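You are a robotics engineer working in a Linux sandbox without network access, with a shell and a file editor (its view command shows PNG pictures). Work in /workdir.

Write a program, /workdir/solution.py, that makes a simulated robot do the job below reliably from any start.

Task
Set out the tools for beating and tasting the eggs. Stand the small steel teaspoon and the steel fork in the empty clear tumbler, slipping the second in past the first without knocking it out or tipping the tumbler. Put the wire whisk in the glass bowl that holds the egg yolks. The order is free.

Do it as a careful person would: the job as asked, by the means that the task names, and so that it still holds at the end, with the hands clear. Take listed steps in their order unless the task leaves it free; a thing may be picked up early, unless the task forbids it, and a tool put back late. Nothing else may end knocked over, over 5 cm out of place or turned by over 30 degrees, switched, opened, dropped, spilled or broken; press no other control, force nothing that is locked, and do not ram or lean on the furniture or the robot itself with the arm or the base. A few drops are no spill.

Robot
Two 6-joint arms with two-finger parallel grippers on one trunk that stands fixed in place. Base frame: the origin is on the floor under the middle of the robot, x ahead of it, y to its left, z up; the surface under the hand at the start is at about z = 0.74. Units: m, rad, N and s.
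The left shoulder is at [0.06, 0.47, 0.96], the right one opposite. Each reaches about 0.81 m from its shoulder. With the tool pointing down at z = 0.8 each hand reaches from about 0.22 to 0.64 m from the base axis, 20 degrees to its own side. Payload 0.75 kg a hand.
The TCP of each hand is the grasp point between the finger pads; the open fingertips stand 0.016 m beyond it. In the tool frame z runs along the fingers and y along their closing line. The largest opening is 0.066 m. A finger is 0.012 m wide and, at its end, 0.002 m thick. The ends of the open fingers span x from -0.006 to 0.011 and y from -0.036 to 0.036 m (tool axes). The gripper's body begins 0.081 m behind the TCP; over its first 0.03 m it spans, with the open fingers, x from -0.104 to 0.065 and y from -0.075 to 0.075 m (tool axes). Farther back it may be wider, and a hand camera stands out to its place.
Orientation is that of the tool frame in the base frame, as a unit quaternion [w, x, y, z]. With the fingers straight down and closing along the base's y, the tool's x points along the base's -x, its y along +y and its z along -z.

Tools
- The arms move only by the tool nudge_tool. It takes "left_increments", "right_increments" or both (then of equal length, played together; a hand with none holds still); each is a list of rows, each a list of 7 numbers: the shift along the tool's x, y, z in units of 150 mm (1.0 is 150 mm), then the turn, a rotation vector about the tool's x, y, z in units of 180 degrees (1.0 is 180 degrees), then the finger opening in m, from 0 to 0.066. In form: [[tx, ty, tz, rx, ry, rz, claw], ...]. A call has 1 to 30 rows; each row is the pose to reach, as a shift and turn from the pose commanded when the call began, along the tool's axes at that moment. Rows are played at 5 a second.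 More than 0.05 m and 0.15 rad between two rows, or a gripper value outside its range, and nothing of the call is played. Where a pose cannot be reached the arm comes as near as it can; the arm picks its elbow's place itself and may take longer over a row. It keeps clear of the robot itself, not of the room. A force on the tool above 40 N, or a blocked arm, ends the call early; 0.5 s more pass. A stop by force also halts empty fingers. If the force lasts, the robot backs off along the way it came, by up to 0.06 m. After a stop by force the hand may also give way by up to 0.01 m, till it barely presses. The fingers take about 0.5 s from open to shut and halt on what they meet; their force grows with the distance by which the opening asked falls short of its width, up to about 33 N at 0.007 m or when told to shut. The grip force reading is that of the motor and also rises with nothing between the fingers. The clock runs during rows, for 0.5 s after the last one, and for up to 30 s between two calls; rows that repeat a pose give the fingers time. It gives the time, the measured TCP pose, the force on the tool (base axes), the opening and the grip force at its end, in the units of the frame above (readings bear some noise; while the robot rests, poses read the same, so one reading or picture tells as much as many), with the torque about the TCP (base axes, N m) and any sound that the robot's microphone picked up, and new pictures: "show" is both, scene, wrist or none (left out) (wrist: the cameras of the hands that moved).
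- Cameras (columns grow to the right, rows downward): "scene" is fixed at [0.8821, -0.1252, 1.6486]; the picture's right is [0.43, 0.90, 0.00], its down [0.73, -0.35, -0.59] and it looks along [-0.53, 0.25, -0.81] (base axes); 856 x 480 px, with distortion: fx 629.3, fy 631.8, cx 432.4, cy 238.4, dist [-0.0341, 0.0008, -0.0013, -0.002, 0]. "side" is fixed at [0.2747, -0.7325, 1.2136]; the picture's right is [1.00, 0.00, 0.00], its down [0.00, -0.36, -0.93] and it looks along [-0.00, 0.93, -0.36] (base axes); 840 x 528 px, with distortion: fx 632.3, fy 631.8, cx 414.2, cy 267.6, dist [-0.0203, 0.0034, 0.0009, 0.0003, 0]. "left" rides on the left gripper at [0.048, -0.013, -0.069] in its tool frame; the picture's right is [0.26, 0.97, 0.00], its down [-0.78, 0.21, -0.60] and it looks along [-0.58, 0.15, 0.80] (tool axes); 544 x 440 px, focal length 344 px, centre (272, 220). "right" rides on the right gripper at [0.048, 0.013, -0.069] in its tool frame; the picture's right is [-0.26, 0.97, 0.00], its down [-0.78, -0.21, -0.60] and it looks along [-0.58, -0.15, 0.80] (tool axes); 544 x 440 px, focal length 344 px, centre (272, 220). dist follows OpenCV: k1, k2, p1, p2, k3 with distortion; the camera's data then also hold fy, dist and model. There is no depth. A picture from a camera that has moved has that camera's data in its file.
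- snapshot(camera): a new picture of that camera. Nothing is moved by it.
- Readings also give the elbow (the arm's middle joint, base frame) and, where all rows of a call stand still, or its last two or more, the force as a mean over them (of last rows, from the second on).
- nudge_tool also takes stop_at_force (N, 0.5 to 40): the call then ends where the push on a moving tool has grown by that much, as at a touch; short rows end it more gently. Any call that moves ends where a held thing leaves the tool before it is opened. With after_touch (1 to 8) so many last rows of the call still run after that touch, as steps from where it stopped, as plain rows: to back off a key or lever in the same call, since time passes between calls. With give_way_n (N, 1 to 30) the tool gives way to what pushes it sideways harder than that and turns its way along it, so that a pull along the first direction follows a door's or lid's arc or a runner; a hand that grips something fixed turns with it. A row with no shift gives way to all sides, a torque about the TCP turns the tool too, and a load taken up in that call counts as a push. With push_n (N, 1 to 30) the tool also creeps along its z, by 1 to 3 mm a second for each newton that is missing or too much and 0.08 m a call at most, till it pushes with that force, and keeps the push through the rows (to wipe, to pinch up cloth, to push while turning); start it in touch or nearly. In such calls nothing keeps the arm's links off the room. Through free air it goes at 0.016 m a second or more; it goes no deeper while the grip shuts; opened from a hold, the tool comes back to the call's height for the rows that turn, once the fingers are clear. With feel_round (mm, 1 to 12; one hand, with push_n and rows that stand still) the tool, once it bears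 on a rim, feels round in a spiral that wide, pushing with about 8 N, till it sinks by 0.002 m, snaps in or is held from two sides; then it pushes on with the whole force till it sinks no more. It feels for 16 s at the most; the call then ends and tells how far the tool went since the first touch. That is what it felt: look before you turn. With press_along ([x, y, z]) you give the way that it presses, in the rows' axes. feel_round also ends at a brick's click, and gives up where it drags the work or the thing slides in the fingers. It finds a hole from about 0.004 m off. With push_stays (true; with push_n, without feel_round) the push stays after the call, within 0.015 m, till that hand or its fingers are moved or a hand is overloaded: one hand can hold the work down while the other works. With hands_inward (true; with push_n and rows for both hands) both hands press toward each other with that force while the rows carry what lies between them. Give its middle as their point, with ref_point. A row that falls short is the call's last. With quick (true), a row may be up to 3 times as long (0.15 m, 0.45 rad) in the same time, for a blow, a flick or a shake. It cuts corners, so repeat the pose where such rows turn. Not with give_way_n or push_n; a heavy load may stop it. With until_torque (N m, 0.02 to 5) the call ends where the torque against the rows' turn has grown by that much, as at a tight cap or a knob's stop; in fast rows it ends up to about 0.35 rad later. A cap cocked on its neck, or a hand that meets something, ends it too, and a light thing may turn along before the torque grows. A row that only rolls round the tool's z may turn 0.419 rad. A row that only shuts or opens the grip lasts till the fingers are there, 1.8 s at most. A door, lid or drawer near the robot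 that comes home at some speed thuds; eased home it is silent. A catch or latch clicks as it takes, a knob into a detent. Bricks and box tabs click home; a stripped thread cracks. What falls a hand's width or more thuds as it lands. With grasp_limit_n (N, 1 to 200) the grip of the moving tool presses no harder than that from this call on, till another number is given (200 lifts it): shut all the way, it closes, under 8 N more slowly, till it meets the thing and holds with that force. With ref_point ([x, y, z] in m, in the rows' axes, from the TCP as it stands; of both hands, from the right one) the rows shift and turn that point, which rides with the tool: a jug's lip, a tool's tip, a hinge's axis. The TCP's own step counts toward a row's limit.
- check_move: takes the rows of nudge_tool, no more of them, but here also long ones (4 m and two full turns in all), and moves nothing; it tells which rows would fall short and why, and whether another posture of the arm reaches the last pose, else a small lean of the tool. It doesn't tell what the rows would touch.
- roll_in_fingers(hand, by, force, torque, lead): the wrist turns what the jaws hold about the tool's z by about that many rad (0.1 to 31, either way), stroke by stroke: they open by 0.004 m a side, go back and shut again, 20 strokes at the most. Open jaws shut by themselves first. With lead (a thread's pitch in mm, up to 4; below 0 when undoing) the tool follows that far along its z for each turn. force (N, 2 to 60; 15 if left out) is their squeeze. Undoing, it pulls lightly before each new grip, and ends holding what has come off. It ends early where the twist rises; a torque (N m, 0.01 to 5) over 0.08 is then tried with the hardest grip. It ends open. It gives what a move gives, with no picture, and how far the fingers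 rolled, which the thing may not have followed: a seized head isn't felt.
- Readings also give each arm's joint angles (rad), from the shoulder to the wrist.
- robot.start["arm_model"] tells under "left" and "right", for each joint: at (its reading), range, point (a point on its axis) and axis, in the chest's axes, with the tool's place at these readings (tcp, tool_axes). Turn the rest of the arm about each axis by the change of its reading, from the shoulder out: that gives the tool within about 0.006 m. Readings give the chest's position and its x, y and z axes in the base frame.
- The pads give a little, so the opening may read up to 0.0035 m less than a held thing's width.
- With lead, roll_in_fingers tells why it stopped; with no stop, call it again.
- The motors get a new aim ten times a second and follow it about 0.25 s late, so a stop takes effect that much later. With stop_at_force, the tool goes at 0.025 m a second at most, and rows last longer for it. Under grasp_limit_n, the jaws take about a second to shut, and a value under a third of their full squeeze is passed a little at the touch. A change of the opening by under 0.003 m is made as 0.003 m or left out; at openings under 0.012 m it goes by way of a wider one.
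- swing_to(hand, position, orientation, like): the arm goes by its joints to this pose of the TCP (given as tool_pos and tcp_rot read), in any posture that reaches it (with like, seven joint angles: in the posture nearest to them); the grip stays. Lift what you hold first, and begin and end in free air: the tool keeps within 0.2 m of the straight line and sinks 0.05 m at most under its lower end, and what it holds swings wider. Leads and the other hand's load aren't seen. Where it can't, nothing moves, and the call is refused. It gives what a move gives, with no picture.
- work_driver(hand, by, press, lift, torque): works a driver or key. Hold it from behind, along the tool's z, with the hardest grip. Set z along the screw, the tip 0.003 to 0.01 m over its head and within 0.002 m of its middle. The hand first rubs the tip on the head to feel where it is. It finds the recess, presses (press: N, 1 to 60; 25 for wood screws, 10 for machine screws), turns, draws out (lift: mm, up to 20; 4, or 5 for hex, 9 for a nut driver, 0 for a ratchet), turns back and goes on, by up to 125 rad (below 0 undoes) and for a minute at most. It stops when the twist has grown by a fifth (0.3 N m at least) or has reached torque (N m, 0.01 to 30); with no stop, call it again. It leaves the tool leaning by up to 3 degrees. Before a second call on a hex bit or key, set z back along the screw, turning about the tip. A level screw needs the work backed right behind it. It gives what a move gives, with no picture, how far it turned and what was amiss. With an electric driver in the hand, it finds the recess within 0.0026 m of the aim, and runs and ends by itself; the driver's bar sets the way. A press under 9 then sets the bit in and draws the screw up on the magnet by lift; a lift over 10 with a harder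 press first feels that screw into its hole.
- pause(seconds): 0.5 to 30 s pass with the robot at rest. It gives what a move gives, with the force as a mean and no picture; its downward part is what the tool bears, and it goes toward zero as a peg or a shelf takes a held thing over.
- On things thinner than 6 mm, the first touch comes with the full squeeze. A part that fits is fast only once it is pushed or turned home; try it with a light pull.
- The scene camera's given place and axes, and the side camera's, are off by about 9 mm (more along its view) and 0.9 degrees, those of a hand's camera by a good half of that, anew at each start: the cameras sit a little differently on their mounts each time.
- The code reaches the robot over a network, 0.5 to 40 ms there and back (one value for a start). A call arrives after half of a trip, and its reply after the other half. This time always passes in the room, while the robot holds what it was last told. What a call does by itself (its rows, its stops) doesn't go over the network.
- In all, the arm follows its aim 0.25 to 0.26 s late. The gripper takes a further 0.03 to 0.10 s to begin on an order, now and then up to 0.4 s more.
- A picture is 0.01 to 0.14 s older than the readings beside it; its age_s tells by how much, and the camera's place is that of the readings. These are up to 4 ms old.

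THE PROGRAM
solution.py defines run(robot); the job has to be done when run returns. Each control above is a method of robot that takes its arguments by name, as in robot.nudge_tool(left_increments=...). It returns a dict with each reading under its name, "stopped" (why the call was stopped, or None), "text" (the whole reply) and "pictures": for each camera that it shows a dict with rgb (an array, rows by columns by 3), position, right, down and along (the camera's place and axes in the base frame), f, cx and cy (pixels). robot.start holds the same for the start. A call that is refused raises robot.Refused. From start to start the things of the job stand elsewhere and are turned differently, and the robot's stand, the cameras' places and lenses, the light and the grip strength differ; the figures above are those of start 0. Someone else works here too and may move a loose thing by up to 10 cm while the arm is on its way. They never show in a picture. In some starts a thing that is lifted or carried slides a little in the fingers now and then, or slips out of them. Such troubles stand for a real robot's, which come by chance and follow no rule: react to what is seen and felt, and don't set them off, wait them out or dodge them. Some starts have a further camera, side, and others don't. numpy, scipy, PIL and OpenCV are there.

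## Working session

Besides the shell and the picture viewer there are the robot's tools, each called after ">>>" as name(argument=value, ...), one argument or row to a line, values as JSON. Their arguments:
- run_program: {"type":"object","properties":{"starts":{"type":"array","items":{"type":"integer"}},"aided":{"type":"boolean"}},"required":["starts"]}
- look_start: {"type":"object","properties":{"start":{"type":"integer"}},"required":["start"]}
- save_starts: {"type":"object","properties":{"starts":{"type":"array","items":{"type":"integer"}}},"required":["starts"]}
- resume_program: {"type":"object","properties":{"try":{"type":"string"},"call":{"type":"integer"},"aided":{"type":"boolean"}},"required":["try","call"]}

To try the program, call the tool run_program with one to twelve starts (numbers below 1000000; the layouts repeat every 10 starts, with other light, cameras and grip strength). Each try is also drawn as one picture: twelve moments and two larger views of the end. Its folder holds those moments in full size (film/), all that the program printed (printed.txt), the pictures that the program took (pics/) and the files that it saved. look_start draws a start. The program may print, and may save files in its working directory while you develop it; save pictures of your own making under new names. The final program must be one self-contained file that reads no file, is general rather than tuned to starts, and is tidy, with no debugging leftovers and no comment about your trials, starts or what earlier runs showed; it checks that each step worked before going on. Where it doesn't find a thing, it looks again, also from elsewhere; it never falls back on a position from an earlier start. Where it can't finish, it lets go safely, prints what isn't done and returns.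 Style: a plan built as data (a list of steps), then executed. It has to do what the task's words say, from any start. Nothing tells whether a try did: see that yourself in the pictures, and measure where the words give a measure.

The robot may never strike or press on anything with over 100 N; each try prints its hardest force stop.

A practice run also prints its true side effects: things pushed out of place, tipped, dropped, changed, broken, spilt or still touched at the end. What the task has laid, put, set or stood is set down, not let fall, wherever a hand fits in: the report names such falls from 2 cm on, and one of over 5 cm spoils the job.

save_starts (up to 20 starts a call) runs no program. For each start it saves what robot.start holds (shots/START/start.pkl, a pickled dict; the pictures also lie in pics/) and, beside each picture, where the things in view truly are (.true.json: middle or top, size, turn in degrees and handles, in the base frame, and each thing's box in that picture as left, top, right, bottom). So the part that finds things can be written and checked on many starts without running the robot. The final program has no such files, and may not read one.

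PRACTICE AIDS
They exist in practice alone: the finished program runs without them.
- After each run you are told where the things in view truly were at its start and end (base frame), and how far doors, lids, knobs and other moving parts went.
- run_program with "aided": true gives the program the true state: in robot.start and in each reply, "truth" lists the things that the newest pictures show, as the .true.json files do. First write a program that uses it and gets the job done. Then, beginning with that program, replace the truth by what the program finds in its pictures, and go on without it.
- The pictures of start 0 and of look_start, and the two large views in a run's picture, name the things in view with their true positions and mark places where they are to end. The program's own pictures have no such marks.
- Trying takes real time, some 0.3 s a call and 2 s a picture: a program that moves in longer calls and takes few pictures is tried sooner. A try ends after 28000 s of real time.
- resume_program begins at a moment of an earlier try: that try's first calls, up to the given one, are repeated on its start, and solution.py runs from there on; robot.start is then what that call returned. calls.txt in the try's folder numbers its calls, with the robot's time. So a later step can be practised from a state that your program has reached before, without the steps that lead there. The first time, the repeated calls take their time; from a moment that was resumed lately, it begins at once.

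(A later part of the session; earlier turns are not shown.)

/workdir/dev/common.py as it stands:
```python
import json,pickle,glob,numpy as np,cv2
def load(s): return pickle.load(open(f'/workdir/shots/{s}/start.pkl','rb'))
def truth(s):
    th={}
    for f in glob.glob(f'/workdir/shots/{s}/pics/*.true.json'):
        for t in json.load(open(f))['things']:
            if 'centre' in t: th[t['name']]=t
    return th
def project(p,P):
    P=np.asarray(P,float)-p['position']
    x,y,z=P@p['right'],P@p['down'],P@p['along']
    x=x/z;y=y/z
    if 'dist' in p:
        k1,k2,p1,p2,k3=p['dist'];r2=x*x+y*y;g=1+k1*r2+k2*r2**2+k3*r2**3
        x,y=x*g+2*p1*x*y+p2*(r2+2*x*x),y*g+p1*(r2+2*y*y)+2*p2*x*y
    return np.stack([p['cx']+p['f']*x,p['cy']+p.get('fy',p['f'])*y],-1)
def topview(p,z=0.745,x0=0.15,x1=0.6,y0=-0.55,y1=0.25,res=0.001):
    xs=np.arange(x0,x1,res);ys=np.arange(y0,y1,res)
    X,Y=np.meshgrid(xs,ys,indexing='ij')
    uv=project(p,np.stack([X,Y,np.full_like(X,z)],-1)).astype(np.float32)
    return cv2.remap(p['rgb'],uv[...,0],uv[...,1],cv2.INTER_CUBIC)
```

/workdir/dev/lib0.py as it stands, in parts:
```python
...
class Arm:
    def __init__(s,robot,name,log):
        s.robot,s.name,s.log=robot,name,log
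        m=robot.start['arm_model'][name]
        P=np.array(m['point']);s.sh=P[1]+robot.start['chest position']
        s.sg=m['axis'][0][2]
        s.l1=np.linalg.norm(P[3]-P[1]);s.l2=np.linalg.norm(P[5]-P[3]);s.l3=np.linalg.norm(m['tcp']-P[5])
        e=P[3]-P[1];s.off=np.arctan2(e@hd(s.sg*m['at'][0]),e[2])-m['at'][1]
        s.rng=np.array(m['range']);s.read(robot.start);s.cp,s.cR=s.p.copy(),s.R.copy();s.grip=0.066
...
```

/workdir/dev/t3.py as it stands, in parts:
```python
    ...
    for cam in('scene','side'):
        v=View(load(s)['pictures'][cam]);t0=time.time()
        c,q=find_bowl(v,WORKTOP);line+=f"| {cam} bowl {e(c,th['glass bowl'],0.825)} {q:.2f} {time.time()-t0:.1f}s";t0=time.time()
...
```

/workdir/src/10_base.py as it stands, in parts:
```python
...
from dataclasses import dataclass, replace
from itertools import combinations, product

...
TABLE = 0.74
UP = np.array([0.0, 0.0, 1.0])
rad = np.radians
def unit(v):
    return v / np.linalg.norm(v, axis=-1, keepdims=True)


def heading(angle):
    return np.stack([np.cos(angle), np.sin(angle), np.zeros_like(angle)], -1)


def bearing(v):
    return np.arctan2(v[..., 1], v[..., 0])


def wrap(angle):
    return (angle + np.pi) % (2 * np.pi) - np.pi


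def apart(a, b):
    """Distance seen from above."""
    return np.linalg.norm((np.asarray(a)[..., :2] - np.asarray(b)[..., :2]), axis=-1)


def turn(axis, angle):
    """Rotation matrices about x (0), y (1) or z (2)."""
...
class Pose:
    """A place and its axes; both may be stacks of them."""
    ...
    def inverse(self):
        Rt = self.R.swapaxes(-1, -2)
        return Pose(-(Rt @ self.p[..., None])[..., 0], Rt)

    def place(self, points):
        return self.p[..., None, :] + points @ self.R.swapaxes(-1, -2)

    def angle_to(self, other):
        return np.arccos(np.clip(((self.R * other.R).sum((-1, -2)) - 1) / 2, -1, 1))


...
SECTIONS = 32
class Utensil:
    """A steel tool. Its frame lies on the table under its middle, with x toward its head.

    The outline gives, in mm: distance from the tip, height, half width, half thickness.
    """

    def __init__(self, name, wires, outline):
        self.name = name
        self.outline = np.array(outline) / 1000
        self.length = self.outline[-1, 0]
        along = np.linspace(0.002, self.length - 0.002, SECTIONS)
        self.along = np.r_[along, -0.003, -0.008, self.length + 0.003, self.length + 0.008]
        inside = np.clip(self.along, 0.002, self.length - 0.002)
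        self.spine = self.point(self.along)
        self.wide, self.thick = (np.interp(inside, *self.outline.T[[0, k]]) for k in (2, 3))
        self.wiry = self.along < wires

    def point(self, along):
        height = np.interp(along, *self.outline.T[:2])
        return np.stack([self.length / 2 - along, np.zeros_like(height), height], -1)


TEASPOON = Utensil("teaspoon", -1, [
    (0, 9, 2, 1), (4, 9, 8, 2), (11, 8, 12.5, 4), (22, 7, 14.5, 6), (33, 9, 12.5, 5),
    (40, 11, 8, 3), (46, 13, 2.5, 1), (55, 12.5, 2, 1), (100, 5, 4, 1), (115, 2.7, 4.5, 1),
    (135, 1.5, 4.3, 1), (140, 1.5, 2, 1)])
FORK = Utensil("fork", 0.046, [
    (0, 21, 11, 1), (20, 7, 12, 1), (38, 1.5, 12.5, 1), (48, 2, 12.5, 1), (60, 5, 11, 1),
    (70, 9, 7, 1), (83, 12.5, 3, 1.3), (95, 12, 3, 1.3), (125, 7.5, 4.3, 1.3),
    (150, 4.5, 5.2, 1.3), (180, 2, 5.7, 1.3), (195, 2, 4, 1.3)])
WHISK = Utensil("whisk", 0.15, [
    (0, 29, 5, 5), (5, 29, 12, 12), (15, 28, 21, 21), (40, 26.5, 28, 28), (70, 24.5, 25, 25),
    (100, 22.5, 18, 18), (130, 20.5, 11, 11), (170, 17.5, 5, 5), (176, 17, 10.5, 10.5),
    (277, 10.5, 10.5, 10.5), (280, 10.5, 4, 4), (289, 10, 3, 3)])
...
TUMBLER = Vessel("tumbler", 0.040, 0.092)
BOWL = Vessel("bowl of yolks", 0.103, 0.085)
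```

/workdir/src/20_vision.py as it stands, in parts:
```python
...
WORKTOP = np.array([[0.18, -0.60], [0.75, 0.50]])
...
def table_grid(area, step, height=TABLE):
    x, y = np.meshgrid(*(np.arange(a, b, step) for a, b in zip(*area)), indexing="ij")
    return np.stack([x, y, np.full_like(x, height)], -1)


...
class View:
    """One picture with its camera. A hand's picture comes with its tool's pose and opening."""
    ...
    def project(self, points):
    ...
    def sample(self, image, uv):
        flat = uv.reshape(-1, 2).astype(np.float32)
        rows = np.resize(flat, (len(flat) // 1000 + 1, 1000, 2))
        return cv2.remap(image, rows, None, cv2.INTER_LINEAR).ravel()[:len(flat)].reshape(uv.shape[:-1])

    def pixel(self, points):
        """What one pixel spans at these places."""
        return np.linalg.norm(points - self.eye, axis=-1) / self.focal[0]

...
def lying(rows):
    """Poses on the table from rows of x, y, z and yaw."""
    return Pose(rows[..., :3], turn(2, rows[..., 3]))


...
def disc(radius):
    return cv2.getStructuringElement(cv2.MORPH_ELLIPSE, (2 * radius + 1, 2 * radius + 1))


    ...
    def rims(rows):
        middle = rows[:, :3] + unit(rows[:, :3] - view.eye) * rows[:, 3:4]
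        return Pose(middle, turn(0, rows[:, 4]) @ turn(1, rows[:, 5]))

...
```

View /workdir/pics/v.png

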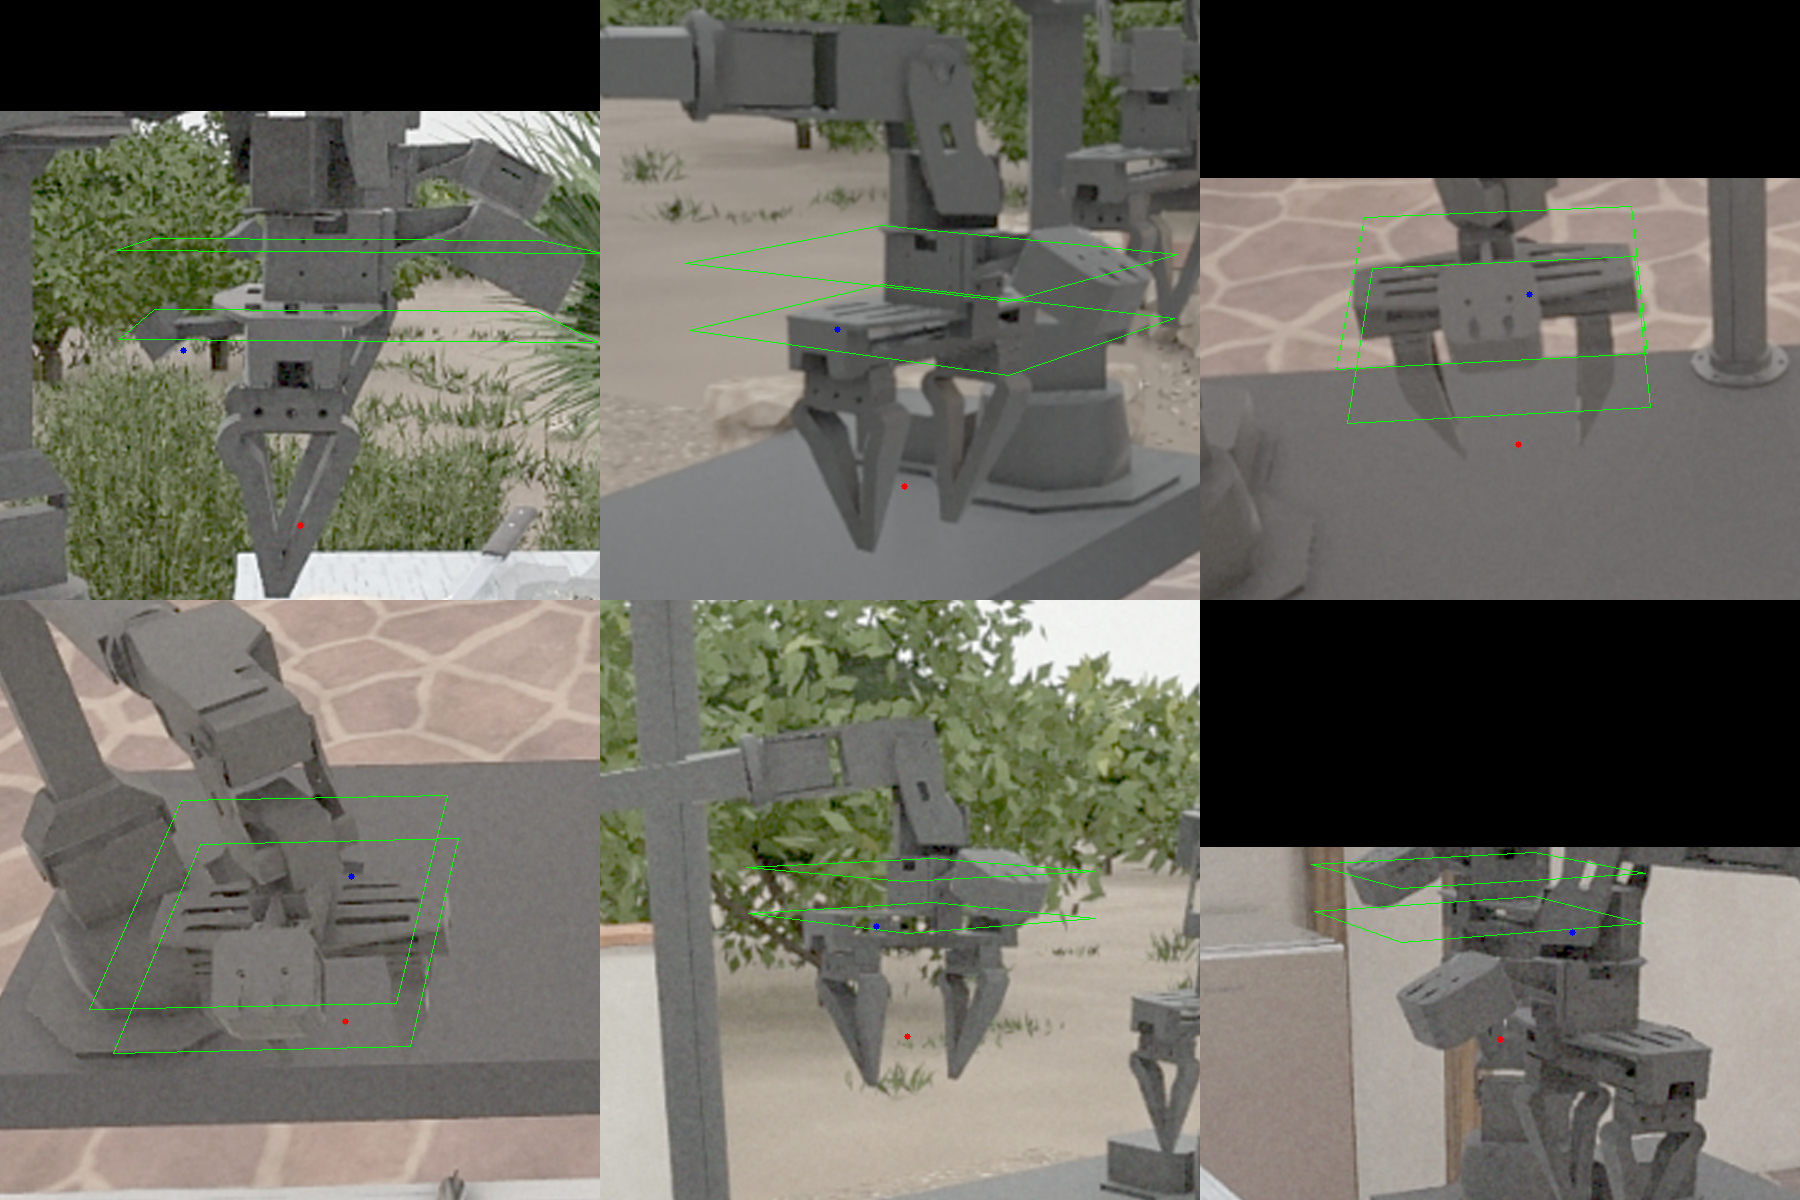

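```bash
cd /workdir && cat > src/30_arm.py <<'E'

# ---------------------------------------------------------------- one arm

OPEN = 0.066
FINGERTIP = 0.016
CAMERA = np.array([0.048, 0.0, -0.069])
SAG = 0.025
# The hand as balls in the tool frame: x, y, z, radius. A finger's y counts from its pad.
FINGER_BALLS = np.array([[0, 2, 11, 5], [0, 5, -3, 9], [0, 9, -20, 14], [14, 13, -45, 16],
                         [-14, 13, -45, 16], [0, 12, -65, 20]]) / 1000
BODY_BALLS = np.array([[0, y, -94, 22] for y in (-57, -20, 20, 57)] + [
    [48, 0, -80, 20], [-78, 0, -115, 34], [-40, 0, -125, 25], [0, 0, -130, 38], [0, 0, -170, 40]]) / 1000


class Trouble(Exception):
    """A step did not work; the message tells how."""


def fingers_down(yaw, pitch=0.0, roll=0.0):
    """Tool axes with the camera looking toward yaw and the fingers pitched toward it."""
    return turn(2, yaw) @ turn(0, roll) @ turn(1, np.pi - np.asarray(pitch))


class Arm:
    def __init__(self, robot, name):
        self.robot, self.name = robot, name
        model = robot.start["arm_model"][name]
        _, shoulder, _, elbow, _, wrist, _ = np.array(model["point"])
        self.shoulder = shoulder + robot.start["chest position"]
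        self.side = np.sign(self.shoulder[1])
        self.upper, self.fore, self.hand = np.linalg.norm(
            [elbow - shoulder, wrist - elbow, model["tcp"] - wrist], axis=1)
        self.read(robot.start)
        self.aim, self.claw = self.pose, OPEN
        self.mount = np.zeros(3)

    def read(self, reply):
        quaternion = np.roll(reply[f"{self.name}_tcp_rot"], -1)
        self.pose = Pose(np.array(reply[f"{self.name}_tool_pos"]), Rotation.from_quat(quaternion).as_matrix())
        self.opening = reply[f"{self.name}_grip_width"]

    def wrist(self, pose):
        return pose.p - pose.R[..., 2] * self.hand

    def joints(self, pose):
        """Swing, lift, bend, twist, nod and roll that give the tool this pose."""
        reach = self.wrist(pose) - self.shoulder
        cosine = ((reach ** 2).sum(-1) - self.upper ** 2 - self.fore ** 2) / (2 * self.upper * self.fore)
        swing, bend = bearing(reach), np.arccos(np.clip(cosine, -1, 1))
        lift = (np.arctan2(apart(reach, 0 * UP), reach[..., 2])
                - np.arctan2(self.fore * np.sin(bend), self.upper + self.fore * np.cos(bend)))
        M = (turn(2, swing) @ turn(1, lift + bend)).swapaxes(-1, -2) @ pose.R
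        return np.stack([swing, lift, bend, bearing(M[..., 2]), np.arccos(np.clip(M[..., 2, 2], -1, 1)),
                         np.arctan2(M[..., 2, 1], -M[..., 2, 0])], -1)

    def elbow(self, joints):
        return self.shoulder + (turn(2, joints[..., 0]) @ turn(1, joints[..., 1]))[..., 2] * self.upper

    def pose_of(self, joints):
        swing, lift, bend, twist, nod, roll = np.moveaxis(joints, -1, 0)
        forearm = turn(2, swing) @ turn(1, lift + bend)
        R = forearm @ turn(2, twist) @ turn(1, nod) @ turn(2, roll)
        return Pose(self.elbow(joints) + forearm[..., 2] * self.fore + R[..., 2] * self.hand, R)

    def ease(self, pose):
        """1 where the arm holds the pose with room to spare, 0 or less where it should not go."""
        span = np.linalg.norm(self.wrist(pose) - self.shoulder, axis=-1)
        _, lift, _, twist, nod, roll = np.moveaxis(self.joints(pose), -1, 0)
        return np.minimum(1, np.min([
            (self.upper + self.fore - 0.014 - span) / 0.035, (span - 0.22) / 0.05, (1.36 - lift) / 0.1,
            (nod - 0.15) / 0.25, (2.17 - nod) / 0.12, (3.03 - abs(twist)) / 0.25, (3.03 - abs(roll)) / 0.2], 0))

    def raised(self, pose, rise):
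        """The pose so much higher, drawn in toward the shoulder where the arm would stretch more."""
        reach = self.wrist(pose) - self.shoulder
        span = np.maximum(np.linalg.norm(reach, axis=-1), 0.555)
        level = apart(reach, 0 * UP)
        most = np.sqrt(np.maximum(span ** 2 - (reach[..., 2] + rise) ** 2, 0.01))
        return pose + (UP * rise - heading(bearing(reach)) * np.maximum(level - most, 0)[..., None])

    def balls(self, pose, opening):
        """Centres and radii of balls that cover fingers, hand and forearm."""
        finger = FINGER_BALLS + [0, opening / 2, 0, 0]
        hand = np.concatenate([finger, finger * [1, -1, 1, 1], BODY_BALLS])
        wrist, elbow = self.wrist(pose), self.elbow(self.joints(pose))
        forearm = np.stack([wrist + (elbow - wrist) * part for part in (0, 0.25, 0.5, 0.75)], -2)
        return np.concatenate([pose.place(hand[:, :3]), forearm], -2), np.r_[hand[:, 3], [0.045] * 4]

    def play(self, poses):
        """Run through poses that lie one row apart."""
        while poses:
            back = self.aim.inverse()
            part = list(takewhile(lambda pose: pose.angle_to(self.aim) < 2.8, poses[:30]))
            rows = [np.r_[step.p / 0.15, Rotation.from_matrix(step.R).as_rotvec() / np.pi, self.claw].tolist()
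                    for step in (back @ pose for pose in part)]
            reply = self.robot.nudge_tool(**{f"{self.name}_increments": rows})
            self.read(reply)
            if reply["stopped"]:
                self.aim = self.pose
                raise Trouble(f"the {self.name} arm was stopped: {reply['stopped']}")
            self.aim, poses = part[-1], poses[len(part):]

    def line(self, goal, step=0.025):
        start = self.aim
        twist = Rotation.from_matrix(start.R.T @ goal.R).as_rotvec()
        rows = 1 + int(max(np.linalg.norm(goal.p - start.p) / step, np.linalg.norm(twist) / 0.12))
        self.play([Pose(start.p + (goal.p - start.p) * t, start.R @ Rotation.from_rotvec(twist * t).as_matrix())
                   for t in np.arange(1, rows + 1) / rows])

    def steer(self, goal, step=0.012):
        """Go straight to the goal, allowing for how far the soft joints now trail their aim."""
        self.line(Pose(goal.p + self.aim.p - self.pose.p, goal.R @ self.pose.R.T @ self.aim.R), step)

    def set_fingers(self, claw):
        self.claw = claw
        self.play([self.aim] * 3)

    def touch_down(self, expected):
        """Sink in small steps till the hand stops following, a little below that height at most."""
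        for _ in range(20):
            before = self.pose.p[2]
            self.line(self.aim + -0.003 * UP)
            stalled = before - self.pose.p[2] < 0.001 and self.pose.p[2] < expected + 0.01
            if stalled or self.pose.p[2] < expected - 0.008:
                self.line(self.aim + 0.005 * UP)
                return
            if self.pose.p[2] - self.aim.p[2] > 0.025:
                break
        raise Trouble(f"the {self.name} hand met something above the table")

    def look(self):
        reply = self.robot.snapshot(camera=self.name)
        self.read(reply)
        return View(reply["pictures"][self.name], self.pose, self.opening, self.mount)
E
cat > src/40_plan.py <<'E'

# ---------------------------------------------------------------- choosing how to do it

LEAN = rad(17)
WHISK_SLOPE = rad(29)
# Heights over the grasp at which the hand looks, and how far back it stays to see the whole handle.
APPROACH = [(0.11, 0.05), (0.05, 0.03), (0.014, 0.0)]


@dataclass
class Grip:
    """Where and how an arm takes a lying utensil: distance from its tip and the fingers' angles."""
    arm: Arm
    thing: Utensil
    along: float
    pitch: float
    roll: float = 0.0
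    skew: float = 0.0

    @property
    def opening(self):
        return self.thing.gauge + 0.025

    def tool(self):
        """The tool's pose in the utensil's frame, with the fingers on the table."""
        R = fingers_down(self.skew, self.pitch, self.roll)
        rise = 0.0055 * abs(np.sin(self.pitch)) + self.opening / 2 * abs(np.sin(self.roll))
        return Pose(np.array([self.thing.length / 2 - self.along, 0, rise]) - R[:, 2] * FINGERTIP, R)

    def shut(self):
        """Shutting the fingers turns the utensil in line with them."""
        return replace(self, skew=0.0)

    def above(self, pose, height, back):
        return self.arm.raised(pose @ (self.tool() + [-back, 0, 0]), height)


@dataclass
class Entry:
    """A way into a vessel: the utensil's poses over the mouth and at rest, counted from the rim's middle."""
    mouth: Pose
    rest: Pose

    def at(self, depth):
        return Pose(self.mouth.p + (self.rest.p - self.mouth.p) * depth, self.rest.R)


def entries(thing, vessel):
    """Cutlery goes in head first and leans away from the hand; the whisk's handle comes to lie on the rim."""
    for azimuth in rad(np.arange(-180.0, 180, 10)):
        ahead, aside = heading(azimuth), heading(azimuth + np.pi / 2)
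        if vessel is TUMBLER:
            R = turn(2, azimuth + np.pi) @ turn(1, np.pi / 2 - LEAN)
            tip = R @ thing.point(0.0)
            for offset in (-0.007, 0, 0.007):
                yield Entry(Pose(aside * offset - ahead * 0.008 + UP * 0.025 - tip, R),
                            Pose(aside * offset - ahead * 0.016 + UP * (0.013 - vessel.height) - tip, R))
        else:
            R = turn(2, azimuth) @ turn(1, WHISK_SLOPE + rad(4))
            head = ahead * 0.025 - R @ thing.point(0.045)
            yield Entry(Pose(head + UP * 0.05, R), Pose(head + UP * (0.036 - vessel.height), R))


def ball_gap(centres, radii, others, other_radii):
    return (np.linalg.norm(centres[..., None, :] - others, axis=-1) - other_radii).min(-1) - radii


def body_of(thing, pose):
    return pose.place(thing.spine[:SECTIONS:2]), np.maximum(thing.wide, thing.thick)[:SECTIONS:2]


class Table:
    """What is known to stand where, and the choices that follow from it."""

    def __init__(self, arms):
        self.arms = arms
        self.rims, self.poses = {}, {}
        self.votes = np.zeros(table_grid(WORKTOP, 0.005).shape[:2])

    def note_bare_parts(self, view):
        spots = table_grid(WORKTOP, 0.005)
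        uv = view.project(spots)
        self.votes += view.sample(view.clear, uv) * (view.sample(view.bare, uv) - 0.5) / view.pixel(spots) ** 2

    def room(self, points):
        """How far these places lie inside the bare part of the table."""
        bare = cv2.medianBlur(np.uint8(self.votes > 0), 5)
        bare = cv2.morphologyEx(np.pad(bare, 9), cv2.MORPH_CLOSE, disc(7))
        cell = np.clip(np.round((points[..., :2] - WORKTOP[0]) / 0.005) + 9, 0, np.array(bare.shape) - 1).astype(int)
        return cv2.distanceTransform(bare, cv2.DIST_L2, 3)[cell[..., 0], cell[..., 1]] * 0.005

    def gap(self, centres, radii, without=()):
        """The least distance from these balls to the robot's stand, the vessels and the utensils."""
        def to_block(beside, top):
            return np.hypot(np.maximum(beside, 0), np.maximum(centres[..., 2] - top, 0)) - radii

        gaps = [to_block(centres[..., 0] - 0.165, 0.83)]
        gaps += [to_block(apart(centres, rim) - vessel.radius, TABLE + vessel.height)
                 for vessel, rim in self.rims.items() if vessel not in without]
        gaps += [ball_gap(centres, radii, *body_of(thing, pose))
                 for thing, pose in self.poses.items() if thing not in without]
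        return np.min(gaps, 0).min(-1)

    def merit(self, arm, tool, opening, without=()):
        """1 for a pose of the tool that is easy and well clear of everything, 0 or less for a bad one."""
        centres, radii = arm.balls(tool, opening)
        body_height = (centres[..., 2] - radii - TABLE)[..., 2 * len(FINGER_BALLS):].min(-1)
        return np.minimum(arm.ease(tool), (np.minimum(self.gap(centres, radii, without), body_height) - 0.004) / 0.02)

    def grip_merit(self, grip, pose):
        stages = [(grip.above(pose, *stage), OPEN) for stage in APPROACH[:2]] + [(pose @ grip.tool(), grip.opening)]
        merit = np.min([self.merit(grip.arm, *stage, without=[grip.thing]) for stage in stages], 0)
        return merit - 0.3 * abs(grip.pitch - 0.2) - 0.5 * abs(grip.roll) - 0.8 * abs(grip.skew)

    def entry_merit(self, grip, vessel, entry):
        """How well the hand fits along this way in, and how freely the utensil passes the others."""
        thing, merits, passing = grip.thing, [], []
        for depth in (0, 0.5, 0.75, 1):
            pose = entry.at(depth) + self.rims[vessel]
            tool = pose @ grip.shut().tool()
            merits.append(np.minimum(grip.arm.ease(tool), 2 * self.merit(grip.arm, tool, grip.opening, [thing])))
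            passing.append(self.gap(*body_of(thing, pose), without=[thing, vessel]))
        merits.append(self.merit(grip.arm, backed_off(tool, vessel), grip.opening, [thing]) * 2)
        ahead = unit(entry.rest.R[..., :2, 0])[..., 0] * (-1 if vessel is TUMBLER else 1)
        centred = -8 * abs(((entry.rest.p - entry.rest.p * UP) * entry.rest.R[..., 1]).sum(-1))
        return np.min(merits, 0) + 30 * (np.minimum(np.min(passing, 0), 0.008) - 0.008).clip(-0.012) + 0.1 * (ahead - 1) + centred

    def best_entry(self, grip, vessel):
        ways = list(entries(grip.thing, vessel))
        stacked = Entry(*(stack([getattr(way, part) for way in ways]) for part in ("mouth", "rest")))
        merits = self.entry_merit(grip, vessel, stacked)
        return merits.max(), ways[merits.argmax()]

    def placing_grips(self, thing, vessel):
        """Grips by the end of the handle, each with the merit of its best way into the vessel."""
        for arm, pitch in product(self.arms, rad([-8, 2, 12, 22, 32])):
            grip = Grip(arm, thing, thing.holds[0], pitch)
            merit, entry = self.best_entry(grip, vessel)
            if merit > -0.3:
                yield from ((merit, replace(grip, skew=skew), entry) for skew in rad([0, -10, 10]))

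    def direct(self, thing, vessel):
        """The best way to take the utensil straight to its vessel: merit, grip, entry."""
        options = [(self.grip_merit(grip, self.poses[thing]), merit, grip, entry)
                   for merit, grip, entry in self.placing_grips(thing, vessel)]
        if not options:
            raise Trouble(f"no arm finds a way into the {vessel.name}")
        taking, _, grip, entry = max(options, key=lambda o: min(o[0], o[1] + 0.3) + 0.3 * o[1])
        return taking, grip, entry

    def stopover(self, thing, vessel, grips):
        """The best free spot to move the utensil to with one of these grips: merit, grip, pose."""
        spots = table_grid(WORKTOP, 0.025).reshape(-1, 3)
        spots = spots[self.room(spots) > 0.03]
        rows = np.concatenate([np.c_[spots, np.full(len(spots), yaw)] for yaw in rad(np.arange(0, 360, 15))])
        centres, radii = body_of(thing, lying(rows))
        free = np.minimum((self.room(centres) - radii).min(-1), self.gap(centres, radii, [thing]))
        rows, free = rows[free > 0.012], free[free > 0.012]
        if len(rows) == 0:
            raise Trouble(f"there is no free spot for the {thing.name}")
        onward = np.full(len(rows), -1.0)
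        for merit, grip, _ in self.placing_grips(thing, vessel):
            if grip.skew == 0:
                onward = np.maximum(onward, np.minimum(self.grip_merit(grip, lying(rows)), merit + 0.3))
        onward = np.minimum(onward, free / 0.04)
        keep = np.argsort(-onward)[:600]
        rows, onward, here = rows[keep], onward[keep], self.poses[thing]
        effort = 0.5 * apart(rows, here.p) + 0.04 * here.angle_to(lying(rows))
        options = []
        for taking, grip in grips:
            merit = np.minimum(np.minimum(self.grip_merit(grip.shut(), lying(rows)) + 0.2, taking + 0.2), onward)
            best = (merit - effort).argmax()
            options.append((merit[best] - effort[best] + 0.3 * taking, merit[best], grip, lying(rows[best])))
        return max(options, key=lambda option: option[0])[1:]

    def carrying_grips(self, thing):
        """The best grips for just moving the utensil, with their merits."""
        grips = [Grip(arm, thing, *how) for arm in self.arms for how in product(
            thing.holds[1:], rad([-25, -12, 0, 12, 25]), rad([0, -12, 12, -22, 22]), rad([0, -12, 12]))]
        rated = [(self.grip_merit(grip, self.poses[thing]), grip) for grip in grips]
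        return sorted(rated, key=lambda pair: -pair[0])[:12]

    def vantage(self, arm, target, yaw, distances=(0.32,), keep_off=None):
        """A pose of the open hand that has the target between the fingers in its picture."""
        swerve, pitch, distance = (a.ravel() for a in np.meshgrid(
            rad(np.arange(-60, 61, 15)), rad([-20, -10, 0, 10, 20]), distances))
        R = fingers_down(yaw + swerve, pitch)
        tools = Pose(target + (R @ unit(CAMERA)) * distance[:, None], R)
        centres, radii = arm.balls(tools, OPEN)
        merit = np.minimum(arm.ease(tools), self.gap(centres, radii) / 0.07)
        if keep_off is not None:
            merit = np.minimum(merit, ball_gap(centres, radii, *keep_off).min(-1) / 0.08)
        best = (merit - 0.3 * abs(swerve) - 0.3 * abs(pitch) - distance).argmax()
        return Pose(tools.p[best], R[best]) if merit[best] > 0.3 else None

    def route(self, arm, goal, load=None):
        """Rows that lead the arm up, across and down to the goal, as low as is safe."""
        other = next(a for a in self.arms if a is not arm)
        without, best = [load.thing] if load else [], (-np.inf, None)
        for level in np.arange(min(arm.aim.p[2], goal.p[2]), 1.25, 0.03):
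            stops = [arm.aim] + [arm.raised(pose, max(0, level - pose.p[2])) for pose in (arm.aim, goal)] + [goal]
            legs = [joint_rows(arm, a, b) for a, b in zip(stops, stops[1:])]
            tools = arm.pose_of(legs[1]) + -SAG * UP
            centres, radii = arm.balls(tools, arm.claw)
            gap = ball_gap(centres, radii, *other.balls(other.pose, OPEN)).min() - 0.02
            if load:
                carried, sizes = body_of(load.thing, tools @ load.tool().inverse())
                centres, radii = np.concatenate([centres, carried], -2), np.r_[radii, sizes]
            gap = min(gap, self.gap(centres, radii, without).min(), (centres[..., 2] - radii).min() - TABLE - 0.005)
            merit = min(gap / 0.025, 2 + 2 * min(arm.ease(stops[1]), arm.ease(stops[2])))
            if merit > best[0]:
                best = merit, np.concatenate([leg[1:] for leg in legs])
            if merit >= 1:
                break
        if best[0] < 0:
            raise Trouble(f"the {arm.name} arm finds no free way")
        return [arm.pose_of(joints) for joints in best[1]]


def stack(poses):
    return Pose(np.array([pose.p for pose in poses]), np.array([pose.R for pose in poses]))


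def backed_off(tool, vessel):
    """Where the opened hand goes to leave the handle free."""
    return tool + (UP * 0.03 - tool.R[..., 2] * (0.06 if vessel is TUMBLER else 0.04))


def joint_rows(arm, start, goal):
    """Joint angles from start to goal, near enough to each other to be played as rows."""
    first, last = arm.joints(start), arm.joints(goal)
    fine = arm.pose_of(np.linspace(first, last, 21))
    steps = Pose(fine.p[1:], fine.R[1:]), Pose(fine.p[:-1], fine.R[:-1])
    most = max(np.linalg.norm(steps[0].p - steps[1].p, axis=1).max() / 0.035, steps[0].angle_to(steps[1]).max() / 0.13)
    return np.linspace(first, last, int(np.ceil(20 * most - 1e-3)) + 1)
E
python3 - <<'E'
s=open('/workdir/src/10_base.py').read()
s=s.replace("from itertools import combinations, product","from itertools import combinations, product, takewhile")
s=s.replace('''    The outline gives, in mm: distance from the tip, height, half width, half thickness.
''','''    The outline gives, in mm: distance from the tip, height, half width, half thickness.
    It is made of wires up to `wires` from the tip. Of `holds`, the first is the place to hold it
    by for putting it into a vessel; the others are for just moving it. `gauge` is its width there.
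''')
s=s.replace('''    def __init__(self, name, wires, outline):
        self.name = name
''','''    def __init__(self, name, wires, holds, gauge, outline):
        self.name, self.holds, self.gauge = name, holds, gauge
''')
s=s.replace('Utensil("teaspoon", -1, [','Utensil("teaspoon", wires=-1, holds=(0.113, 0.085, 0.068), gauge=0.008, outline=[')
s=s.replace('Utensil("fork", 0.046, [','Utensil("fork", wires=0.046, holds=(0.156, 0.125, 0.105), gauge=0.009, outline=[')
s=s.replace('Utensil("whisk", 0.15, [','Utensil("whisk", wires=0.15, holds=(0.24, 0.2, 0.225), gauge=0.02, outline=[')
open('/workdir/src/10_base.py','w').write(s)
E
cat > dev/t4.py <<'E'
import sys,time,pickle,types;sys.path.insert(0,'dev')
from common import load,truth
exec(''.join(open('src/'+f).read() for f in('10_base.py','20_vision.py','30_arm.py','40_plan.py')))
np.set_printoptions(precision=3,suppress=True,linewidth=170)
G=lambda g:f"{g.arm.name} s={g.along} a={np.degrees(g.pitch):.0f} r={np.degrees(g.roll):.0f} k={np.degrees(g.skew):.0f}"
for s in range(10):
    st=load(s);th=truth(s);rb=types.SimpleNamespace(start=st);T=Table([Arm(rb,'left'),Arm(rb,'right')])
    T.note_bare_parts(View(st['pictures']['scene']))
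    T.rims={TUMBLER:np.r_[th['tumbler']['centre'][:2],0.832],BOWL:np.r_[th['glass bowl']['centre'][:2],0.825]}
    for U in(TEASPOON,FORK,WHISK): T.poses[U]=lying(np.r_[th[U.name]['centre'][:2],0.74,rad(th[U.name]['yaw'])])
    for U,V in((TEASPOON,TUMBLER),(FORK,TUMBLER),(WHISK,BOWL)):
        t0=time.time();m,g,e=T.direct(U,V);line=f'{s} {U.name[:5]:5s} direct {m:.2f} '
        if m<0.45:
            m2,g2,sp=T.stopover(U,V,T.carrying_grips(U));T.poses[U]=sp
            line+=f'-> relay {m2:.2f} {G(g2)} to {sp.p[:2]} {np.degrees(bearing(sp.R[:,0])):.0f} ';m,g,e=T.direct(U,V);line+=f'direct {m:.2f} '
        az=bearing(e.rest.R[:,0])+(np.pi if V is TUMBLER else 0)
        print(line,G(g),f'az {np.degrees(wrap(az)):.0f} off {(e.rest.p*e.rest.R[:,1]).sum():.3f} em {T.entry_merit(g,V,e):.2f} {time.time()-t0:.1f}s')
        if V is TUMBLER:
            R=turn(2,az+np.pi)@turn(1,rad(57));T.poses[U]=Pose(T.rims[V]-UP*0.08-heading(az)*0.022-R@U.point(0.0),R)
E
python3 dev/t4.py
```

```text
0 teasp direct 1.00  right s=0.113 a=12 r=0 k=0 az 20 off 0.000 em 0.99 0.7s
0 fork  direct 0.95  right s=0.156 a=2 r=0 k=0 az 20 off 0.000 em 0.63 0.7s
0 whisk direct -2.23 -> relay 1.00 right s=0.2 a=12 r=0 k=0 to [ 0.33 -0.15] -60 direct 1.00  left s=0.24 a=12 r=0 k=0 az 0 off 0.000 em 1.00 4.1s
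1 teasp direct 1.00  right s=0.113 a=12 r=0 k=0 az 0 off 0.000 em 1.00 0.5s
1 fork  direct 0.95  right s=0.156 a=2 r=0 k=0 az 0 off 0.000 em 0.64 0.5s
1 whisk direct -3.78 -> relay 1.00 right s=0.2 a=12 r=0 k=0 to [ 0.305 -0.175] -75 direct 1.00  left s=0.24 a=12 r=0 k=0 az 0 off 0.000 em 1.00 3.4s
2 teasp direct 0.12 -> relay 1.00 right s=0.068 a=0 r=-12 k=0 to [ 0.43 -0.15] 105 direct 1.00  right s=0.113 a=12 r=0 k=0 az 10 off 0.000 em 1.00 5.7s
2 fork  direct 0.95  right s=0.156 a=2 r=0 k=0 az 10 off 0.000 em 0.64 0.5s
2 whisk direct -2.43 -> relay 0.89 right s=0.2 a=12 r=0 k=0 to [ 0.355 -0.225] -75 direct 0.89  left s=0.24 a=32 r=0 k=0 az 0 off 0.000 em 1.00 2.9s
3 teasp direct 0.71  left s=0.113 a=12 r=0 k=0 az 60 off 0.000 em 0.95 0.5s
3 fork  direct 1.00  left s=0.156 a=12 r=0 k=0 az 0 off 0.000 em 0.64 0.5s
3 whisk direct -6.68 -> relay 1.00 right s=0.2 a=-12 r=0 k=0 to [ 0.355 -0.15 ] -75 direct 1.00  left s=0.24 a=12 r=0 k=0 az 0 off 0.000 em 1.00 3.7s
4 teasp direct -0.65 -> relay 1.00 left s=0.068 a=0 r=12 k=0 to [0.305 0.   ] -60 direct 1.00  left s=0.113 a=12 r=0 k=0 az 0 off 0.000 em 1.00 5.4s
4 fork  direct 0.95  right s=0.156 a=2 r=0 k=0 az 0 off 0.000 em 0.64 0.5s
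4 whisk direct -3.27 -> relay 1.00 right s=0.2 a=12 r=-12 k=0 to [ 0.305 -0.175] -75 direct 1.00  left s=0.24 a=12 r=0 k=0 az 0 off 0.000 em 1.00 3.0s
5 teasp direct 1.00  right s=0.113 a=12 r=0 k=0 az 30 off 0.000 em 0.99 0.5s
5 fork  direct 0.95  right s=0.156 a=2 r=0 k=0 az 10 off 0.000 em 0.64 0.5s
5 whisk direct -2.86 -> relay 0.94 right s=0.2 a=12 r=0 k=0 to [ 0.355 -0.175] -60 direct 0.94  left s=0.24 a=22 r=0 k=0 az 0 off 0.000 em 1.00 2.7s
6 teasp direct 0.66  right s=0.113 a=-8 r=0 k=10 az 30 off 0.000 em 0.35 0.5s
6 fork  direct 0.95  right s=0.156 a=2 r=0 k=0 az 20 off 0.000 em 0.63 0.5s
6 whisk direct -2.86 -> relay 0.94 right s=0.2 a=12 r=0 k=0 to [ 0.405 -0.125] -30 direct 0.94  left s=0.24 a=22 r=0 k=0 az 0 off 0.000 em 1.00 2.3s
7 teasp direct 0.94  left s=0.113 a=22 r=0 k=0 az 0 off 0.000 em 1.00 0.5s
7 fork  direct 1.00  right s=0.156 a=12 r=0 k=0 az 0 off 0.000 em 0.64 0.5s
7 whisk direct -2.86 -> relay 0.87 right s=0.2 a=12 r=0 k=0 to [ 0.38  -0.225] -60 direct 0.87  left s=0.24 a=32 r=0 k=0 az 0 off 0.000 em 1.00 3.8s
8 teasp direct -0.05 -> relay 0.99 right s=0.068 a=12 r=-12 k=0 to [ 0.355 -0.225] 120 direct 1.00  right s=0.113 a=12 r=0 k=0 az 10 off 0.000 em 1.00 6.6s
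8 fork  direct 0.95  right s=0.156 a=2 r=0 k=0 az 10 off 0.000 em 0.64 0.5s
8 whisk direct -14.08 -> relay 0.94 right s=0.2 a=12 r=0 k=0 to [ 0.405 -0.175] -60 direct 0.94  left s=0.24 a=22 r=0 k=0 az 0 off 0.000 em 1.00 3.1s
9 teasp direct 0.40 -> relay 1.00 right s=0.068 a=12 r=0 k=0 to [ 0.355 -0.05 ] 120 direct 1.00  right s=0.113 a=12 r=0 k=0 az 10 off 0.000 em 1.00 5.7s
9 fork  direct 0.76  right s=0.156 a=-8 r=0 k=0 az 10 off 0.000 em 0.64 0.5s
9 whisk direct -2.44 -> relay 0.98 right s=0.2 a=12 r=0 k=0 to [ 0.38 -0.15] -60 direct 0.98  left s=0.24 a=12 r=0 k=0 az 0 off 0.000 em 1.00 3.3s
```

```bash
cd /workdir; ls; ls src dev runs; wc -l src/*; cat src/10_base.py
```

```text
dev
pics
runs
shots
show_truth.py
solution.py
src
start0
dev:
a1.py
a2.py
a3.py
a4.py
a5.py
a6.py
a7.py
a8.py
a9.py
ba.py
common.py
e1.py
e2.py
e2lib.py
e3.py
e4.py
e5.py
e6.py
lib0.py
mont.py
t1.py
t2.py
t3.py
t4.py
vis0.py

runs:
002_start0
003_start0
004_start0
004_start1
004_start6
004_start8
005_start3
006_start3
007_start3
008_start8
009_start8
010_start8

src:
10_base.py
20_vision.py
30_arm.py
40_plan.py
  123 src/10_base.py
  276 src/20_vision.py
  134 src/30_arm.py
  235 src/40_plan.py
  768 total
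"""Stand the teaspoon and the fork in the tumbler, and put the whisk in the bowl of yolks."""
from dataclasses import dataclass, replace
from itertools import combinations, product, takewhile

import cv2
import numpy as np
from scipy.spatial.transform import Rotation

# ---------------------------------------------------------------- geometry

TABLE = 0.74
UP = np.array([0.0, 0.0, 1.0])
rad = np.radians


def unit(v):
    return v / np.linalg.norm(v, axis=-1, keepdims=True)


def heading(angle):
    return np.stack([np.cos(angle), np.sin(angle), np.zeros_like(angle)], -1)


def bearing(v):
    return np.arctan2(v[..., 1], v[..., 0])


def wrap(angle):
    return (angle + np.pi) % (2 * np.pi) - np.pi


def apart(a, b):
    """Distance seen from above."""
    return np.linalg.norm((np.asarray(a)[..., :2] - np.asarray(b)[..., :2]), axis=-1)


def turn(axis, angle):
    """Rotation matrices about x (0), y (1) or z (2)."""
    i, j = (axis + 1) % 3, (axis + 2) % 3
    R = np.zeros(np.shape(angle) + (3, 3))
    R[..., axis, axis] = 1
    R[..., i, i] = R[..., j, j] = np.cos(angle)
    R[..., j, i] = np.sin(angle)
    R[..., i, j] = -R[..., j, i]
    return R


@dataclass
class Pose:
    """A place and its axes; both may be stacks of them."""
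    p: np.ndarray
    R: np.ndarray

    def __matmul__(self, other):
        return Pose(self.p + (self.R @ other.p[..., None])[..., 0], self.R @ other.R)

    def __add__(self, shift):
        return Pose(self.p + shift, self.R)

    def inverse(self):
        Rt = self.R.swapaxes(-1, -2)
        return Pose(-(Rt @ self.p[..., None])[..., 0], Rt)

    def place(self, points):
        return self.p[..., None, :] + points @ self.R.swapaxes(-1, -2)

    def angle_to(self, other):
        return np.arccos(np.clip(((self.R * other.R).sum((-1, -2)) - 1) / 2, -1, 1))


# ---------------------------------------------------------------- the things of the job

SECTIONS = 32


class Utensil:
    """A steel tool. Its frame lies on the table under its middle, with x toward its head.

    The outline gives, in mm: distance from the tip, height, half width, half thickness.
    It is made of wires up to `wires` from the tip. Of `holds`, the first is the place to hold it
    by for putting it into a vessel; the others are for just moving it. `gauge` is its width there.
    """

    def __init__(self, name, wires, holds, gauge, outline):
        self.name, self.holds, self.gauge = name, holds, gauge
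        self.outline = np.array(outline) / 1000
        self.length = self.outline[-1, 0]
        along = np.linspace(0.002, self.length - 0.002, SECTIONS)
        self.along = np.r_[along, -0.003, -0.008, self.length + 0.003, self.length + 0.008]
        inside = np.clip(self.along, 0.002, self.length - 0.002)
        self.spine = self.point(self.along)
        self.wide, self.thick = (np.interp(inside, *self.outline.T[[0, k]]) for k in (2, 3))
        self.wiry = self.along < wires

    def point(self, along):
        height = np.interp(along, *self.outline.T[:2])
        return np.stack([self.length / 2 - along, np.zeros_like(height), height], -1)


TEASPOON = Utensil("teaspoon", wires=-1, holds=(0.113, 0.085, 0.068), gauge=0.008, outline=[
    (0, 9, 2, 1), (4, 9, 8, 2), (11, 8, 12.5, 4), (22, 7, 14.5, 6), (33, 9, 12.5, 5),
    (40, 11, 8, 3), (46, 13, 2.5, 1), (55, 12.5, 2, 1), (100, 5, 4, 1), (115, 2.7, 4.5, 1),
    (135, 1.5, 4.3, 1), (140, 1.5, 2, 1)])
FORK = Utensil("fork", wires=0.046, holds=(0.156, 0.125, 0.105), gauge=0.009, outline=[
    (0, 21, 11, 1), (20, 7, 12, 1), (38, 1.5, 12.5, 1), (48, 2, 12.5, 1), (60, 5, 11, 1),
    (70, 9, 7, 1), (83, 12.5, 3, 1.3), (95, 12, 3, 1.3), (125, 7.5, 4.3, 1.3),
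    (150, 4.5, 5.2, 1.3), (180, 2, 5.7, 1.3), (195, 2, 4, 1.3)])
WHISK = Utensil("whisk", wires=0.15, holds=(0.24, 0.2, 0.225), gauge=0.02, outline=[
    (0, 29, 5, 5), (5, 29, 12, 12), (15, 28, 21, 21), (40, 26.5, 28, 28), (70, 24.5, 25, 25),
    (100, 22.5, 18, 18), (130, 20.5, 11, 11), (170, 17.5, 5, 5), (176, 17, 10.5, 10.5),
    (277, 10.5, 10.5, 10.5), (280, 10.5, 4, 4), (289, 10, 3, 3)])


@dataclass(frozen=True)
class Vessel:
    """A round vessel; its place is the middle of its rim."""
    name: str
    radius: float
    height: float


TUMBLER = Vessel("tumbler", 0.040, 0.092)
BOWL = Vessel("bowl of yolks", 0.103, 0.085)
```

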